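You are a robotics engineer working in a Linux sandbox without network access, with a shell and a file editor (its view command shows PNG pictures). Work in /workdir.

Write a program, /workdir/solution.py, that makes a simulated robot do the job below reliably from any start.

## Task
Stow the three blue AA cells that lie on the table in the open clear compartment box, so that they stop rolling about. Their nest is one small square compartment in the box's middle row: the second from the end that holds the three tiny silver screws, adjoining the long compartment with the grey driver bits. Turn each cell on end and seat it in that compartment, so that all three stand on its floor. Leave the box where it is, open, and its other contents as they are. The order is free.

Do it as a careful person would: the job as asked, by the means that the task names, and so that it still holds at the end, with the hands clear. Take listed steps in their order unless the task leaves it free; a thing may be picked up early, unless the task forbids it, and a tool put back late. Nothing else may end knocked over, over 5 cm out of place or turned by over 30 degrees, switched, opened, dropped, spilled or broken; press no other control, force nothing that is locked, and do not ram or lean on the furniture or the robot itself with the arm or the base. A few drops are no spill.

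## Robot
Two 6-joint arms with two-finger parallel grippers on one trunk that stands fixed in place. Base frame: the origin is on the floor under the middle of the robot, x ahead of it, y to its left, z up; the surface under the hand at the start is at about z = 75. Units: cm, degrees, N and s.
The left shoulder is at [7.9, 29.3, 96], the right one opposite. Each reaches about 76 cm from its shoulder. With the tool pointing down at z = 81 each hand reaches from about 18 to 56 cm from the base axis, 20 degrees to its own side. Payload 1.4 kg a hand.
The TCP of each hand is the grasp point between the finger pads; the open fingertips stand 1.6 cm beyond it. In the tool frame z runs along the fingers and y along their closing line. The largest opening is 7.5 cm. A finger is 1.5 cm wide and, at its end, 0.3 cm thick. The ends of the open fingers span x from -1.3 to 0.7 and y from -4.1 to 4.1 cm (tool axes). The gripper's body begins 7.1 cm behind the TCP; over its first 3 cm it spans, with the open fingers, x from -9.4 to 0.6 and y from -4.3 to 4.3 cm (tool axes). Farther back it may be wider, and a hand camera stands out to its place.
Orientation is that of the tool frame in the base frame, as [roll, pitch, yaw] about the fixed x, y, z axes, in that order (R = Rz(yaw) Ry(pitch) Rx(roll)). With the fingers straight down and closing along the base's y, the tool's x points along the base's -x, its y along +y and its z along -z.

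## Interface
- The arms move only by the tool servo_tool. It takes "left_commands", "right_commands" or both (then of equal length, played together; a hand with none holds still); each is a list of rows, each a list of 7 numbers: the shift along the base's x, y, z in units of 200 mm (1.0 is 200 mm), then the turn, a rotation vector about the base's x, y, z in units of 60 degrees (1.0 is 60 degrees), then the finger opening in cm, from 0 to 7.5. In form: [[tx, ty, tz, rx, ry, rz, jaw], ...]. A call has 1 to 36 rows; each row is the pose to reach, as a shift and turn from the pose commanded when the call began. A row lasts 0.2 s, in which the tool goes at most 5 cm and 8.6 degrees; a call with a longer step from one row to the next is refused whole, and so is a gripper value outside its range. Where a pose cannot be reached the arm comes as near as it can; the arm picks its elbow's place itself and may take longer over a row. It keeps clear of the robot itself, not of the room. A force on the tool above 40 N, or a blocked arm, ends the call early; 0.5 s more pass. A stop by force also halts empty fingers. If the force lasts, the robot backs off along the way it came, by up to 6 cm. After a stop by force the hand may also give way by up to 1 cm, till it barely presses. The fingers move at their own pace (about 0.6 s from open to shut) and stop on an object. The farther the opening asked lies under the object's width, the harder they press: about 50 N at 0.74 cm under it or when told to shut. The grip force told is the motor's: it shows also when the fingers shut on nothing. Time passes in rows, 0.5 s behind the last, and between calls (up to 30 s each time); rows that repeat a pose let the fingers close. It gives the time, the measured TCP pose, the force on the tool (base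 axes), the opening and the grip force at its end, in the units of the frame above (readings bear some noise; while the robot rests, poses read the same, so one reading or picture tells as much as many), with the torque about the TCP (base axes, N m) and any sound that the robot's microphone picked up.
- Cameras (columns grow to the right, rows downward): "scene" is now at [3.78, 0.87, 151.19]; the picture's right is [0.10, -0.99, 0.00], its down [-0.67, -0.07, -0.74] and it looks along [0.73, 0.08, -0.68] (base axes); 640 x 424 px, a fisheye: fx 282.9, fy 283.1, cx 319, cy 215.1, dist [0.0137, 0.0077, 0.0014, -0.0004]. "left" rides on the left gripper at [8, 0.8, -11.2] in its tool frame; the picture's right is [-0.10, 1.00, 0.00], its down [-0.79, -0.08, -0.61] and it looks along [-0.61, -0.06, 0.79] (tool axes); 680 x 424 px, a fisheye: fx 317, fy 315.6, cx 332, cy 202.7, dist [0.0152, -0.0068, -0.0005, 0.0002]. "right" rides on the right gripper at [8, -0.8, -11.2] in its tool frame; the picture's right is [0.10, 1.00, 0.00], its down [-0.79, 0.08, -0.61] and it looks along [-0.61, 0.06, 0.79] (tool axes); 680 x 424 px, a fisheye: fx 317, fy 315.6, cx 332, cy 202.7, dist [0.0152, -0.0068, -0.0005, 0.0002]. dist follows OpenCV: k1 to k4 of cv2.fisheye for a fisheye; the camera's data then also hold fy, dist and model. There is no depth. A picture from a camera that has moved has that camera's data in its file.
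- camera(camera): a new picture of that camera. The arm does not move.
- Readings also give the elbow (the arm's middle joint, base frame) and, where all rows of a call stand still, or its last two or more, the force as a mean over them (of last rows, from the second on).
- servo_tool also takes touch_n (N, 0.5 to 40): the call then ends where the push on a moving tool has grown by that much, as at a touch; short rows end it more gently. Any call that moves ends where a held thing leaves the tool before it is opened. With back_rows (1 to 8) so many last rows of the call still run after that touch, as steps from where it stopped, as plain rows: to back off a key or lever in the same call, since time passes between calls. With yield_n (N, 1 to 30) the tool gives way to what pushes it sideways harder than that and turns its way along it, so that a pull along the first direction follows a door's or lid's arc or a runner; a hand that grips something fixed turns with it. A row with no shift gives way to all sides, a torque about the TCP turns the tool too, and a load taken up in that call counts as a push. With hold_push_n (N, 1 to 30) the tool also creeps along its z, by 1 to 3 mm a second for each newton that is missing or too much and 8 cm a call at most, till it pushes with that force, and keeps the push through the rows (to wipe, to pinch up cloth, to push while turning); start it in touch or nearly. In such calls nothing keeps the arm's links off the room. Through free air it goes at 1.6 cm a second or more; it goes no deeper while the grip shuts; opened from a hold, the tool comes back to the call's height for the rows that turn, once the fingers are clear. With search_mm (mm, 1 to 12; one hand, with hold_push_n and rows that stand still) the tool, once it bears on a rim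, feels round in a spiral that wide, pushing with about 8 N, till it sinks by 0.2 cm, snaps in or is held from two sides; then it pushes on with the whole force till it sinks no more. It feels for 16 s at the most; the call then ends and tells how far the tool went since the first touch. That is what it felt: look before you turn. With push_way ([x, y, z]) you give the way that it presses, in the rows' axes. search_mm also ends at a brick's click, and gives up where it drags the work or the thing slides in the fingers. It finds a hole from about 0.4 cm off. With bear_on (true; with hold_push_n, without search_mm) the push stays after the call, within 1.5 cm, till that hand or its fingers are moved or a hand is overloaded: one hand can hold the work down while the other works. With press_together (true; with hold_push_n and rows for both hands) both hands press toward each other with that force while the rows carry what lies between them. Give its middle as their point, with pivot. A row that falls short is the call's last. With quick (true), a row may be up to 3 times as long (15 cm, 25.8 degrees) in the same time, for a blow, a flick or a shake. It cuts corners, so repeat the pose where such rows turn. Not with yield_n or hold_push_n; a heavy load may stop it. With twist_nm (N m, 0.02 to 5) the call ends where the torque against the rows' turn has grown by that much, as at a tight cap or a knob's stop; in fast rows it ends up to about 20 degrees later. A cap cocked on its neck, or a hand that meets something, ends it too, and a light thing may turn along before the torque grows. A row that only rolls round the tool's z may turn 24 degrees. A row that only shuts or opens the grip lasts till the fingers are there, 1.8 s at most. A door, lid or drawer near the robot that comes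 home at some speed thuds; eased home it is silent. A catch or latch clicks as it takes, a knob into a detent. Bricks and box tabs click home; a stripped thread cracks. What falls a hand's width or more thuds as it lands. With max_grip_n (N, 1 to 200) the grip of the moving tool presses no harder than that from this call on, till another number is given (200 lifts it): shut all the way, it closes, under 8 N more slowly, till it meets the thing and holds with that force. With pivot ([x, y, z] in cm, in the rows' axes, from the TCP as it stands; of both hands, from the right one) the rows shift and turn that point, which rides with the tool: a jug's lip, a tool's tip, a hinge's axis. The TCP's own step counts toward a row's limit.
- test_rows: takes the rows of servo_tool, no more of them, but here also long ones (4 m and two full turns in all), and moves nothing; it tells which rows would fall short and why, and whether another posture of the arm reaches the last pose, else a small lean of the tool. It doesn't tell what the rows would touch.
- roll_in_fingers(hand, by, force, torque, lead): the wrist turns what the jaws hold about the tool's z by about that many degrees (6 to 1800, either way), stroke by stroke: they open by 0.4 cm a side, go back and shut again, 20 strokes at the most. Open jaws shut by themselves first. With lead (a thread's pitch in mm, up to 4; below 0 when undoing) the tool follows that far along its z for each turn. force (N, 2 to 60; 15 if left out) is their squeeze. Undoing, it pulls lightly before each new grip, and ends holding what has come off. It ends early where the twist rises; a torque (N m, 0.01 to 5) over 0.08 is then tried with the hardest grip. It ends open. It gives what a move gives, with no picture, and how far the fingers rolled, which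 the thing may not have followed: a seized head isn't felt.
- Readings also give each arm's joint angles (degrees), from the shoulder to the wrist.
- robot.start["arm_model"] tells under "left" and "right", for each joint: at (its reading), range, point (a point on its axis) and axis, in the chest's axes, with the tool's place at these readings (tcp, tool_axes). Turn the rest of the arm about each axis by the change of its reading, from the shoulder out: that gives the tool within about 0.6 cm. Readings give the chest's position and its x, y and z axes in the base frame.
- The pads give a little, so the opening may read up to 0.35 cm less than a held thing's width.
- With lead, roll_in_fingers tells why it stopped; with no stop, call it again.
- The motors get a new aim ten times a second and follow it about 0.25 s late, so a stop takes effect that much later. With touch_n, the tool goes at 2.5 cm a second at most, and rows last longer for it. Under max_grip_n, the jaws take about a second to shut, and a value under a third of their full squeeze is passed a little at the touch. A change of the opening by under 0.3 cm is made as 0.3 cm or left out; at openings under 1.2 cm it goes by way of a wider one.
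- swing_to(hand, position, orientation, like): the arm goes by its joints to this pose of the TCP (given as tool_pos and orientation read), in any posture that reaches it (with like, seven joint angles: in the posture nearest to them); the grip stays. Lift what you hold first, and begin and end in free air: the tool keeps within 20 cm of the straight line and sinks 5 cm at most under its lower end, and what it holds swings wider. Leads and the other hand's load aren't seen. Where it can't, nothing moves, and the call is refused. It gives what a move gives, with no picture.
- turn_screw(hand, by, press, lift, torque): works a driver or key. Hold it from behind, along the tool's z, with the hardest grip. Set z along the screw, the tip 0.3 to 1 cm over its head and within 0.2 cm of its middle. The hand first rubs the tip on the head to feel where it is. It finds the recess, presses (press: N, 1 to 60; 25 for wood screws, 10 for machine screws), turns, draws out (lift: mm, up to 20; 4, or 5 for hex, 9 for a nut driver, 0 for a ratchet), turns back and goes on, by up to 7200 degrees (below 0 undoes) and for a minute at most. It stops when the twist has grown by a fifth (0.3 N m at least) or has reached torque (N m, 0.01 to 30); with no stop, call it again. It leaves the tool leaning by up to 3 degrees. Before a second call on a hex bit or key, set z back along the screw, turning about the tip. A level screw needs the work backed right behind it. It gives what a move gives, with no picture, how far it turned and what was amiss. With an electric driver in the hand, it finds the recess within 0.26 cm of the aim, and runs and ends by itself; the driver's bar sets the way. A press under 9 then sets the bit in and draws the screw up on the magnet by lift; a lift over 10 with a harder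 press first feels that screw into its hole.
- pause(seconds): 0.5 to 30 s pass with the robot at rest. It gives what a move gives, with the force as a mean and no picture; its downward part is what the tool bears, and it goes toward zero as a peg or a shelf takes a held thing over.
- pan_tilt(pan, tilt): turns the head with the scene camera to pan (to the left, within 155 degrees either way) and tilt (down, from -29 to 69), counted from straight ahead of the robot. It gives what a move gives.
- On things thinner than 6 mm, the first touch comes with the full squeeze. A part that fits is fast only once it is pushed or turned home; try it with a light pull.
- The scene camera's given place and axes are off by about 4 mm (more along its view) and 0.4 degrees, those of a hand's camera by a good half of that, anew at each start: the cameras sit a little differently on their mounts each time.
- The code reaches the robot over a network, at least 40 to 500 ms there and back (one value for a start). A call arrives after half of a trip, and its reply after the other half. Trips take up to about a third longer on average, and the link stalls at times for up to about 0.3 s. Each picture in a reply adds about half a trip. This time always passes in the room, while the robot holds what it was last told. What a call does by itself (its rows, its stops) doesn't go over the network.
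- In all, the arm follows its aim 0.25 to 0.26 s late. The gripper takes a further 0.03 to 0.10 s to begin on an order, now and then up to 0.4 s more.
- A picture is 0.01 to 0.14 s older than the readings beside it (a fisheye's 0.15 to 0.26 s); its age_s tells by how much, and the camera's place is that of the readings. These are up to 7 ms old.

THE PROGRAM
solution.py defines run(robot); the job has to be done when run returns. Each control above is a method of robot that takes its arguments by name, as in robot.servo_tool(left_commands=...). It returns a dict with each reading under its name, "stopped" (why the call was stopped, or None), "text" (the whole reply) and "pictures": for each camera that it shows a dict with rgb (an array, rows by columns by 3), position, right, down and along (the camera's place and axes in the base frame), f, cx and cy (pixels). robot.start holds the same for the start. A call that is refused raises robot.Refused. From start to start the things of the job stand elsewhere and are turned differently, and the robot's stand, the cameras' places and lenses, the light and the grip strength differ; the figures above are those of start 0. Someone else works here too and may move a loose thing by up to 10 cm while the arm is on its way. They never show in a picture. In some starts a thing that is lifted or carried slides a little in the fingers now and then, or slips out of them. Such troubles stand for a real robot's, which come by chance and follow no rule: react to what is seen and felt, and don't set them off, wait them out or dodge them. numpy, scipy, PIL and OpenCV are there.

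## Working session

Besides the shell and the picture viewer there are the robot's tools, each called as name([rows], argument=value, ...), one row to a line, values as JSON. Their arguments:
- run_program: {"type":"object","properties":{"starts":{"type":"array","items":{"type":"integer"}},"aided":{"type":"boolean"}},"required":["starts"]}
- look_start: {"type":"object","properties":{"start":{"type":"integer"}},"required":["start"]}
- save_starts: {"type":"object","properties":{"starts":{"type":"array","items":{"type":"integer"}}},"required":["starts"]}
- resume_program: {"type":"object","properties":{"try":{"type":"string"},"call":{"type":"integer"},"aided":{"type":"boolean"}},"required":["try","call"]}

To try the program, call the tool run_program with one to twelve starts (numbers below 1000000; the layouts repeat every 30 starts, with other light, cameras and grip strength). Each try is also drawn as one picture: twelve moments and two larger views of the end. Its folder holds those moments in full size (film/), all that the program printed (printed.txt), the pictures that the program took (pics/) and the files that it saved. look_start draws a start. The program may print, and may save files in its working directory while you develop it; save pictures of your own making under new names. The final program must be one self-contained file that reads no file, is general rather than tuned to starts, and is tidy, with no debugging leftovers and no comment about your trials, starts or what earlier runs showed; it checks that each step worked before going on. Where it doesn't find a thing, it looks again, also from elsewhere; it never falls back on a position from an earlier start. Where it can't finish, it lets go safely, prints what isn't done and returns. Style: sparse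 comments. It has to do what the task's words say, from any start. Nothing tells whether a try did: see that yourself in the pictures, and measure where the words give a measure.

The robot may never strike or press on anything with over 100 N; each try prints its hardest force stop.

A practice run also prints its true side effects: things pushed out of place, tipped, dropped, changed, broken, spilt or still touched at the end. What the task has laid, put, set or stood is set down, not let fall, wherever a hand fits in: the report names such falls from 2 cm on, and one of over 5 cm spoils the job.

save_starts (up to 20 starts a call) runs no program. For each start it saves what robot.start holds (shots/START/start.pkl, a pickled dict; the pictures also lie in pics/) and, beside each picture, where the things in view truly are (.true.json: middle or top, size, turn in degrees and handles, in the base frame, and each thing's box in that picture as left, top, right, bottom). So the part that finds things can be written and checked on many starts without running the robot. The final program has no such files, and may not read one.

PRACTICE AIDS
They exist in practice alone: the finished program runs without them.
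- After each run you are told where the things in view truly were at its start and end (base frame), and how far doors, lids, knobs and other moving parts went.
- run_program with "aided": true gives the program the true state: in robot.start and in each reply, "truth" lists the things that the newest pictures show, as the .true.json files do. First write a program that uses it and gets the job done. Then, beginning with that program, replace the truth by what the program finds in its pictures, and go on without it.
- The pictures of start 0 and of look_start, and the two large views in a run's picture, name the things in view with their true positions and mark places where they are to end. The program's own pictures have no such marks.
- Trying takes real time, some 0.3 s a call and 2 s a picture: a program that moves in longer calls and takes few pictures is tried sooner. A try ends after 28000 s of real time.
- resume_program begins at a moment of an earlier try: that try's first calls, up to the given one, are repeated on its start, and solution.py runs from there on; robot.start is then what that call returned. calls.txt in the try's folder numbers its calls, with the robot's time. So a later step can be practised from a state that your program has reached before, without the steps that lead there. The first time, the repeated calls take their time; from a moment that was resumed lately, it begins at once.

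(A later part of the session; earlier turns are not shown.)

View /workdir/chk_3027.png

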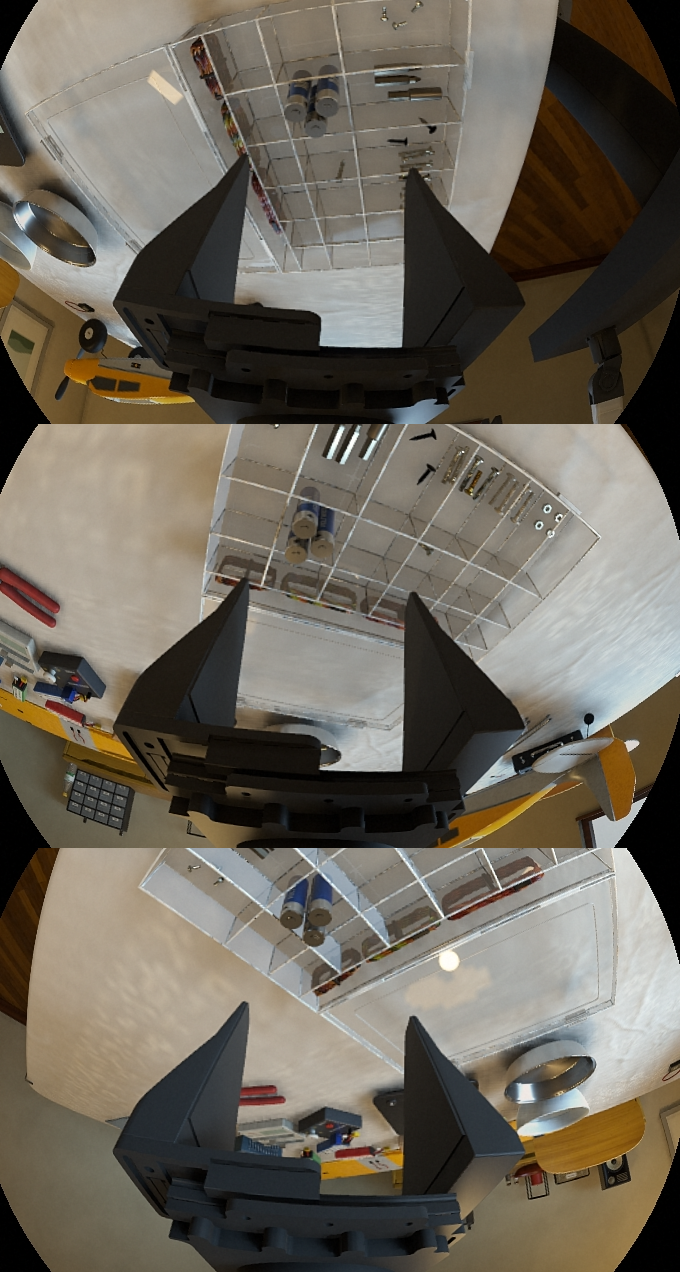

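```bash
cd /workdir && for d in runs/041_start*; do echo "== $d  $(awk '{print $4}' $d/calls.txt | sort | uniq -c | tr '\n' ' ')"; awk 'NF>4' $d/calls.txt | head -5; done; head -3 runs/041_start3009/calls.txt; sed -n 1040,1421p solution.py
```

```text
== runs/041_start3000       56 camera       3 pan_tilt       3 pause     228 servo_tool       7 swing_to 
== runs/041_start3004       55 camera       3 pan_tilt       3 pause     226 servo_tool       8 swing_to 
== runs/041_start3009       60 camera       3 pan_tilt       3 pause     243 servo_tool      11 swing_to 
== runs/041_start3012       55 camera       3 pan_tilt       3 pause     225 servo_tool       7 swing_to 
== runs/041_start3014       58 camera       3 pan_tilt       3 pause     209 servo_tool       9 swing_to 
== runs/041_start3017       52 camera       3 pan_tilt       3 pause     216 servo_tool       7 swing_to 
== runs/041_start3020       59 camera       3 pan_tilt       3 pause     239 servo_tool       7 swing_to 
== runs/041_start3022       53 camera       3 pan_tilt       3 pause     216 servo_tool       7 swing_to 
== runs/041_start3025       55 camera       3 pan_tilt       3 pause     227 servo_tool       7 swing_to 
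== runs/041_start3027       51 camera       3 pan_tilt       3 pause     205 servo_tool       7 swing_to 
1 2.4 s servo_tool
2 3.2 s swing_to
3 6.0 s servo_tool
            for back in range(0, 22, 3):
                p = target - back * outwards - R @ (arm.mount + 24 * np.array([-0.36, 0, 0.93]))
                if arm.solve(p, R, margin=6) is not None and self.clear(arm, p, R, WIDE, margin=2.5):
                    self.travel(arm, p, R, WIDE)
                    views.append(arm.look())
                    arm.note_fingertips(views[-1])
                    break
        for cm, degrees in ((1.0, 3), (0.3, 0.6)):
            arm.fixes = [fix for fix in (arm.sight(view, self.box, cm, degrees) for view in views) if fix.score > 0.5]
            arm.calibrate()
        arm.fixes = [fix for fix in arm.fixes if np.linalg.norm(fix.p - arm.camera_pose(fix.q)[0]) < 0.6]
        if len(arm.fixes) < max(3, 0.6 * len(views)):
            arm.fixes, arm.error, self.box_sure = [], ERROR_MEAN.copy(), False
            raise Trouble(f'the {arm.name} camera does not make out the box')

    def look(self, arm, on_box=False):
        """A hand picture whose pose is set right against the box wherever that shows well."""
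        view = arm.look()
        fix = arm.sight(view, self.box, 0.3, 0.5)
        plausible = np.linalg.norm(fix.p - view.p) < 1.2 and np.linalg.norm(turn(fix.R @ view.R.T)) < 2
        if plausible and fix.score > (0.6 if on_box else 0.68):
            arm.fixes.append(fix)
            arm.calibrate(trust_last=True)
            view.p, view.R = arm.camera_pose(view.q)
        elif on_box:
            self.box_sure = False
            raise Trouble('the box is not where it was')
        return view

    def observe(self, arm, cell):
        """Update a loose cell from a hand picture. Returns how far off it was."""
        view = self.look(arm)
        others = [other for other in self.loose + self.seated if other is not cell]
        blobs = blue_blobs(view, np.linalg.norm(view.p - cell.p))
        spots = [(view.ground(blob, TABLE + 1).mean(0), blob) for blob in blobs]
        for spot, blob in sorted(spots, key=lambda s: apart(s[0], cell.p)):
            if apart(spot, cell.p) > 14 or any(apart(spot, other.p) < min(3, apart(spot, cell.p)) for other in others):
                continue
            fits = read_cell(view, blob)
            agree = [(fit.lean < 45) == (cell.lean < 45) and apart(fit.p, cell.p) < 1.4 for fit in fits]
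            costs = [fit.misfit - 0.1 * same for fit, same in zip(fits, agree)]
            found = fits[np.argmin(costs)]
            if found.misfit < 0.4 and self.on_table(found.p):
                break
        else:
            raise Trouble('the cell is not where it was')
        off = apart(found.p, cell.p) + 6 * np.linalg.norm(np.cross(found.a, cell.a))
        if found.lean < 45:
            found.evidence = float(agree[1])
        elif cell.misfit is not None and off < 3.5:
            evidence = found.evidence + np.sign(found.a @ cell.a) * cell.evidence
            if evidence < 0:
                found.p, found.a = found.p + sum(BLUE) * found.a, -found.a
            found.evidence = abs(evidence)
        elif costs[1] - costs[0] < 0.08:
            found.evidence = 0.0
        off += 10 * (found.a @ cell.a < 0)
        cell.p, cell.a, cell.misfit, cell.evidence, cell.seen_by = found.p, found.a, found.misfit, found.evidence, arm
        cell.doubted = cell.doubted and off < 0.7
        return off

    def viewpoint(self, arm, cell, twist):
        """A hand pose that shows the cell from obliquely above, or None."""
        yaw = bearing(cell.p - arm.shoulder) + twist
        for tilt in (10, 5, 20, 30, 40):
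            R = tool(yaw, tilt)
            p = cell.p - R @ arm.mount - 22 * tool(yaw, max(30, tilt + 12))[:, 2]
            if arm.solve(p, R, margin=4) is not None and self.clear(arm, p, R, WIDE, margin=0.5):
                return p, R
        return None

    def inspect(self, cell, arm=None):
        """Look at a cell, if need be from several sides, until it is clear how it lies or stands."""
        if arm is None:
            arm = self.right if apart(cell.p, self.right.shoulder) < 52 or self.box.local(cell.p)[1] < 0 else self.left
        self.ready(arm)
        for twist in self.detour(cell) + np.array([0, 45, -45]):
            pose, expected = self.viewpoint(arm, cell, twist), cell.p
            if pose:
                self.travel(arm, *pose, WIDE)
                self.observe(arm, cell)
                if apart(expected, cell.p) < 4 and cell.evidence > 0.9:
                    return
        if cell.seen_by is not arm:
            raise Trouble('a cell is out of reach')

    # Handling

    def take(self, arm, cell, grasp, opening=3.6):
        """Grip a cell in the pose that grasp gives. Returns it in the hand's axes, or None if it has moved."""
        hover = (2.8 if cell.lean < 45 else 3.5) * UP
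        for _ in range(3):
            p, R = grasp(cell)
            if np.linalg.norm(arm.pose()[0] - p - hover) > 4 or np.linalg.norm(turn(arm.pose()[1] @ R.T)) > 30:
                self.travel(arm, p + hover, R, opening)
            else:
                arm.jaw = opening
                arm.move(p + hover, R, step=1.0)
            if attitude(R)[1] > 35:
                # So low a view can only confirm; a doubt is settled by a look from above.
                cell.doubted = not (shows(self.look(arm), cell) or cell.doubted)
                off = 10 * cell.doubted
            else:
                off = self.observe(arm, cell)
            if off > 3.5:
                return None
            if off < 1.0:
                break
        p, R = grasp(cell)
        arm.move(p + 0.6 * hover, R, step=0.6, within=0.25, at_most=0.9)
        if cell.lean > 45 and self.troubles(cell):
            # The table's height may be misjudged here, so feel for it.
            arm.touch_down(p - 0.4 * UP, R, start=1.3)
            arm.rise(0.2)
            cell.p = cell.p + (arm.pose()[0] - p) * UP
        else:
            arm.move(p, R, step=0.25, within=0.15, at_most=0.65)
        return arm.pinch(cell)

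    def set_down(self, arm, cell, held, goals):
        """Carry the held cell to one of the goals on the table and let go of it there."""
        plan = self.plan_carry(arm, cell, held, arm.q, goals)
        if plan is None:
            raise Trouble('there is no way to carry the cell')
        path, (spot, yaw, tilt) = plan
        arm.follow(path)
        if not arm.holding():
            raise Trouble('the cell slipped out')
        arm.touch_down(*hand_over(held, spot, TABLE, yaw, tilt), start=1.7 if tilt < 0 else 0.9)
        p, R = arm.pose()
        arm.grip(max(4.5, arm.opening + 1.9))
        a = R @ held.a
        cell.a = np.sign(a[2]) * UP if abs(a[2]) > 0.7 else heading(bearing(a))
        cell.p, cell.seen_by = level(p + R @ held.p, TABLE + reach_down(cell.a)), None
        arm.rise(4.5)

    def free_spots(self, sites, cell):
        spots = [self.box.world([x, y, TABLE + RADIUS]) for x, y in sites]
        return [s for s in spots if all(other is cell or apart(other.p, s) > 7 for other in self.loose)]

    def plan_carry(self, arm, cell, held, q, goals):
        """The path from q to the first goal (spot, yaw, tilt) that will do, and that goal; or None."""
        opening = 7 if abs(held.a[1]) > 0.8 else 4.5
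        for spot, yaw, tilt in goals if q is not None else []:
            if self.feasible(arm, *hand_over(held, spot, TABLE, yaw, tilt), opening, cell) is not None:
                path = self.carry_path(arm, held, q, spot, yaw, tilt, cell)
                if path:
                    return path, (spot, yaw, tilt)
        return None

    def plan_move(self, arm, cell, grasp, opening, goals):
        q, held = self.feasible(arm, *grasp(cell), opening, cell), in_hand(cell, *grasp(cell))
        return self.plan_carry(arm, cell, held, q, goals) and (arm, grasp, opening, goals)

    def plan_stand(self, cell):
        """Arm, grasp, opening and goals for standing a lying cell on its flat end, or None."""
        goals = list(product(self.free_spots(STAND_SITES, cell), (-90, -105, -75, 90, 105), [SLANT - 90]))
        return self.plan_move(self.right, cell, slant_grasp, 3.6, goals)

    def plan_relay(self, cell):
        """The like for laying the cell where the right hand can stand it, or else nearer to that."""
        yaws = sorted(range(-135, 225, 15), key=lambda yaw: abs(yaw - 45))
        places = list(product(self.free_spots(LAY_SITES, cell), yaws))
        good = [(spot, yaw) for spot, yaw in places
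                if self.feasible(self.right, *slant_grasp(Cell(spot, -heading(yaw))), 5.0, cell) is not None]
        nearer = [(spot, yaw) for spot, yaw in places if apart(spot, cell.p) > 3 and yaw % 45 == 0]
        for targets, (opening, twist, skew, tilt, station), arm in product((good, nearer), GRASPS, self.arms):
            grasp = partial(lying_grasp, twist=twist + skew, tilt=tilt, station=station)
            plan = self.plan_move(arm, cell, grasp, opening, [(spot, yaw + twist, tilt) for spot, yaw in targets])
            if plan:
                return plan
        raise Trouble('no hand can take the cell')

    def plan_seat(self):
        """Entry point, final place, yaw and tilt that leave most room for the next cell and the fingers."""
        axis = np.arange(-1.1, 1.11, 0.05)
        grid = np.stack(np.meshgrid(axis, axis), -1).reshape(-1, 2)
        others = [self.box.local(cell.p)[:2] - NEST for cell in self.seated]
        room = np.min([(NEST_HALF - np.abs(grid)).min(1) - RADIUS] +
                      [np.linalg.norm(grid - other, axis=1) - 2 * RADIUS for other in others], axis=0)
        slot, wish = SLOTS[len(others)]
        options = []
        for yaw, tilt in product(range(-60, 111, 10), (20, 26, 32)):
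            fingers, behind = np.full(len(grid), 9.0), 0.3 + np.tan(np.radians(tilt))
            for other in others:
                ahead, aside = (other - grid) @ heading(yaw)[:2], np.abs((other - grid) @ heading(yaw + 90)[:2])
                gap = np.hypot(ahead - np.clip(ahead, -behind, 1.65), aside - np.clip(aside, 0.65, 1.45)) - RADIUS
                fingers = np.minimum(fingers, gap)
            value = 10 * np.minimum(np.minimum(room + 0.1, fingers), 0.36) - np.linalg.norm(grid - slot, axis=1)
            best = grid[value.argmax()]
            entry = grid[(np.minimum(room, 0.75) - 0.1 * np.linalg.norm(grid - best, axis=1)).argmax()]
            entry, place = (self.box.world([*(NEST + at), FLOOR + HALF]) for at in (entry, best))
            p, R = top_grasp(Cell(place), yaw + self.box.yaw, tilt)
            low, high = (self.right.solve(p + z * UP, R, margin=6) for z in (0, 6))
            if low is not None and high is not None:
                merit = value.max() - abs(yaw - wish) / 100 - tilt / 30 - max(0, 66 - high[2]) / 12
                options.append((merit, (entry, place, yaw + self.box.yaw, tilt)))
        if not options:
            raise Trouble('the compartment is out of reach')
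        return max(options, key=lambda option: option[0])[1]

    def seat(self, cell):
        arm = self.right
        self.ready(arm)
        entry, place, yaw, tilt = self.plan_seat()
        for way in sorted(range(-120, 121, 10), key=lambda way: abs(way - self.detour(cell))):
            if self.feasible(arm, *top_grasp(cell, way, tilt), 3.6, cell) is not None:
                break
        else:
            raise Trouble('the standing cell is out of reach')
        held = gripped = self.take(arm, cell, partial(top_grasp, yaw=way, tilt=tilt))
        if held is None:
            return
        over = FLOOR + 2 * HALF + 0.7 if self.seated else RIM + 0.8

        def pose(spot, bottom):
            return hand_over(held, spot, bottom, yaw, upright_tilt(held))

        def checked(on_box):
            found = refit_held(self.look(arm, on_box), *arm.pose(), gripped)
            if not arm.holding() or found.misfit > 0.6:
                raise Trouble('the cell has slipped')
            return found

        lift = 5.9 if any(other.lean < 45 for other in self.loose if other is not cell) else 2
        arm.rise(lift, 0.6)
        arm.move(*pose(self.box.world([NEST[0], -BOX_HALF[1] - 3, 0]), max(TABLE + lift, RIM + 0.8)), step=1.0)
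        held = checked(False)
        self.to_find = len(self.seated) + 1
        arm.move(*pose(entry - 4 * self.box.R[:, 1], over), step=1.2)
        for _ in range(6):
            arm.move(*pose(entry, over), step=1.0, within=0.15, at_most=0.9)
            held = checked(True)
            if apart(arm.pose()[0], pose(entry, over)[0]) < 0.22 and arm.creep(*pose(entry, RIM - 1.5)):
                break
        else:
            raise Trouble('the cell does not go into the compartment')
        self.look(arm, on_box=True)
        arm.move(*pose(place, FLOOR + 1.5), step=0.3, within=0.12)
        self.look(arm, on_box=True)
        if arm.touch_down(*pose(place, FLOOR)) > 0.8:
            raise Trouble('the cell does not reach the floor')
        p, R = arm.pose()
        arm.grip(1.9)
        self.loose.remove(cell)
        self.seated.append(Cell(level(p + R @ held.p, FLOOR + HALF), cell.a))
        arm.rise(2.2, 0.4)
        arm.jaw = WIDE
        arm.rise(3)

    def check_box(self):
        """Look into the box from three sides and sort the cells there into seated ones and strays."""
        arm, nest, views = self.right, self.box.world([*NEST, FLOOR + HALF]), []
        self.ready(arm)
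        shift = 15 * (len(self.setbacks) % 3)
        for pose in filter(None, (self.viewpoint(arm, Cell(nest), twist + shift) for twist in (60, 0, -60))):
            self.travel(arm, *pose, WIDE)
            views.append(self.look(arm, on_box=True))
        if len(views) < 2:
            raise Trouble('the compartment is out of sight')
        found, slots = [], [Cell(nest + self.box.R[:, :2] @ slot) for slot, _ in SLOTS]
        for _ in range(self.to_find):
            cell, margin = find_in_box(views, self.box, found, self.seated + self.strays + slots)
            if margin < 0:
                break
            found.append(cell)
            for view in views:
                mark_known(view, cell)
        self.seated = [cell for cell in found if cell.lean < 11 and abs(cell.p[2] - nest[2]) < 0.5
                       and (np.abs(self.box.local(cell.p)[:2] - NEST) < NEST_HALF).all()]
        self.strays = [cell for cell in found if cell not in self.seated]
        self.to_find = len(found) if self.strays else 0

    def plan_retrieval(self):
        """Arm, cell, hand pose and opening for taking out a stray, or else a seated cell that is in its way."""
        options = []
        for cell, opening in product(self.strays + self.seated, (2.2, 2.8)):
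            fingers = np.vstack([finger_points(opening), finger_points(2 * RADIUS)])
            others = [other for other in self.strays + self.seated if other is not cell]
            for p, R, overlap in stray_grasps(cell):
                at, tip = p + fingers @ R.T, p + R @ TIP
                room = min([self.box.room(at, tip).min(), opening / 2 - RADIUS] +
                           [other.distance(at + z * UP).min() - RADIUS for other in others for z in (0, 1.5)])
                merit = min(room, 0.5) + 0.5 * min(overlap, 1.2) - 0.05 * abs(tip[2] - RIM)
                options += [(merit - 0.7 * (cell in self.seated) - 0.15 * (arm is self.left), arm, cell, p, R, opening)
                            for arm in self.arms if room > -0.4]
        for _, arm, cell, p, R, opening in sorted(options, key=lambda option: -option[0]):
            if all(arm.solve(p + z * UP, R, margin=5) is not None for z in (0, 6)):
                return arm, cell, p, R, opening
        raise Trouble('a cell that has fallen in the box cannot be gripped')

    def retrieve(self):
        """Take a cell out of the box and put it on the table."""
        arm, cell, p, R, opening = self.plan_retrieval()
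        self.ready(arm)
        self.travel(arm, p + 4.5 * UP, R, opening)
        for height in (3.3, 2.3):
            self.look(arm)
            arm.move(p + height * UP, R, step=0.5, within=0.15, at_most=0.9)
        if not arm.creep(p, R):
            arm.relax()
        held = arm.pinch(cell)
        (self.seated if cell in self.seated else self.strays).remove(cell)
        arm.rise(5.8, 0.5)
        beside, (yaw, tilt) = self.box.world([NEST[0] - 3, -BOX_HALF[1] - 5, 0]), attitude(R)
        arm.move(*hand_over(held, beside, FLOOR + 2 * HALF + 0.7, yaw, tilt), step=1.2)
        tilts = [tilt for tilt in upright_tilt(held) + np.array([90, -90, 0]) if -50 < tilt < 55]
        yaws = sorted(range(-135, 225, 15), key=lambda other: abs(wrap(other - yaw)))
        goals = [(spot, yaw, tilt) for tilt, spot, yaw in product(tilts, self.free_spots(STAND_SITES, cell), yaws)]
        self.set_down(arm, cell, held, goals)
        self.loose.append(cell)
        self.to_find -= 1

    # Order of work

    def advance(self, cell):
        """Bring a cell one step nearer to its nest."""
        if cell.lean < 45 and cell.misfit is not None:
            return self.seat(cell)
        self.inspect(cell)
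        if cell.lean > 45 and cell.seen_by is not self.right and self.plan_stand(cell):
            self.inspect(cell, self.right)
        if cell.lean > 45:
            arm, grasp, opening, goals = self.plan_stand(cell) or self.plan_relay(cell)
            self.ready(arm)
            held = self.take(arm, cell, grasp, opening)
            if held:
                self.set_down(arm, cell, held, goals)

    def stow_next(self):
        self.survey()
        if not self.loose:
            self.search()
        cell = self.loose[0]
        for _ in range(8):
            self.target = cell.p
            self.advance(cell)
            if cell not in self.loose:
                return
        raise Trouble('the cell does not get to its nest')

    def let_go(self):
        """Put down whatever is held and take both hands away."""
        for arm in (self.left, self.right):
            steps = [arm.put_back] if arm.holding() else []
            if arm.jaw == 0:
                steps += [arm.release, partial(arm.rise, 2.5, 0.5)]
            for step in steps + [partial(self.park, arm)]:
                with suppress(Trouble, self.robot.Refused):
                    step()

    def done(self):
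        return len(self.seated) == 3 and not self.to_find

    def work(self):
        for _ in range(40):
            if self.done() or len(self.setbacks) == 12:
                break
            try:
                if self.to_find:
                    if not self.box_sure:
                        self.survey()
                    self.check_box()
                    if self.strays:
                        self.retrieve()
                else:
                    self.stow_next()
            except (Trouble, ValueError, self.robot.Refused) as trouble:
                print('Setback:', trouble)
                self.setbacks.append(self.target)
                self.let_go()


def run(robot):
    job = Job(robot)
    try:
        job.work()
    finally:
        job.let_go()
        if not job.done():
            print(f'Not done: {len(job.seated)} of the three cells were set in the compartment'
                  + (', and the box could not be checked or cleared.' if job.to_find else '.'))
```

```bash
cd /workdir && cmp solution.py runs/041_start3027/solution.py && echo "same file as tried"; grep -nE "open\(|pickle|imwrite|\.save\(|truth|np\.load|print\(" solution.py; echo ---; grep -nE "^(import|from) " solution.py; echo ---; grep -n "#" solution.py | cut -c1-150; echo ---; grep -l Setback runs/*/printed.txt | tail -12 | while read f; do echo "$f: $(grep -hE 'Setback|Not done' $f | tr '\n' '|' | cut -c1-260)"; done
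```

```text
same file as tried
1408:                print('Setback:', trouble)
1420:            print(f'Not done: {len(job.seated)} of the three cells were set in the compartment'
---
7:from collections import namedtuple
8:from contextlib import suppress
9:from functools import partial
10:from itertools import product
12:import cv2
13:import numpy as np
14:from scipy.optimize import least_squares
15:from scipy.spatial.transform import Rotation as Rot
---
20:# Cell: radius, half length, and the blue stretch along its axis (the plus end is positive).
22:# Pixels by which blur narrows a blue patch.
25:# Box frame: origin under its middle, x towards the hinge, heights as in the base frame.
86:        # Per pixel: blueness, darkness, and whether a known cell shows there.
252:        # The grid repeats, so a loose fit may be one compartment off.
352:    # Print and highlights leave holes within a patch's outline.
474:# Where the box's rims show a hand camera to be at joint angles q.
501:# The servo is unsteady with the elbow nearly straight.
504:# Per joint, in degrees: backlash, error not worth a correction, and lead needed against friction.
510:# Error model: joint offsets, joint sag, base shift, base turn, camera turn.
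795:# Where the cells are to stand in the nest, and the hand's yaw for each.
797:# Free places on the table, in the box's frame.
800:# Ways to pinch a lying cell, the plainest first: opening, twist, skew, tilt, station.
890:        # How many cells may be in the box and have yet to be seen standing in the nest.
892:        # Where the cell in work lay, and where those lay that gave trouble.
895:    # Keeping clear
905:        # Stay high by the robot's chest and beyond the working area.
966:        # The wrist can only lean back once it has arrived and turned sideways.
983:    # Looking
1126:    # Handling
1139:                # So low a view can only confirm; a doubt is settled by a look from above.
1151:            # The table's height may be misjudged here, so feel for it.
1353:    # Order of work
---
runs/023_start28/printed.txt: Setback: dropped|Setback: the jaws missed the cell|Setback: dropped|
runs/023_start29/printed.txt: Setback: dropped|Setback: dropped|Setback: the jaws missed the cell|
runs/024_start136/printed.txt: Setback: the right arm stopped: stopped in row 5 (right hand): the force on the tool passed its limit at 40 N (the readings are from after the stop); the commanded pose is now the measured one|
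runs/028_start140/printed.txt: Setback: the right arm stopped: stopped in row 1 (right hand): the force on the tool passed its limit at 40 N (the readings are from after the stop); the commanded pose is now the measured one|Setback: no further cell was found on the table|
runs/028_start143/printed.txt: Setback: the cell is not where it was|
runs/032_start1020/printed.txt: Setback: the jaws missed the cell|
runs/035_start1034/printed.txt: Setback: no further cell was found on the table|Setback: no further cell was found on the table|Setback: no further cell was found on the table|Setback: no further cell was found on the table|Setback: no further cell was found on the table|Setback: no further 
runs/035_start1037/printed.txt: Setback: the left arm stopped: stopped in row 18 (left hand): the held thing left the tool; the commanded pose is now the measured one|
runs/038_start1040/printed.txt: Setback: the right arm stopped: stopped in row 32 (right hand): the held thing left the tool; the commanded pose is now the measured one|Setback: the cell is not where it was|Setback: the cell is not where it was|Setback: the cell is not where it was|
runs/038_start1045/printed.txt: Setback: there is no way to carry the cell|
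runs/038_start1048/printed.txt: Setback: something is in the way of the right hand|
runs/040_start2035/printed.txt: Setback: there is no way to carry the cell|
```

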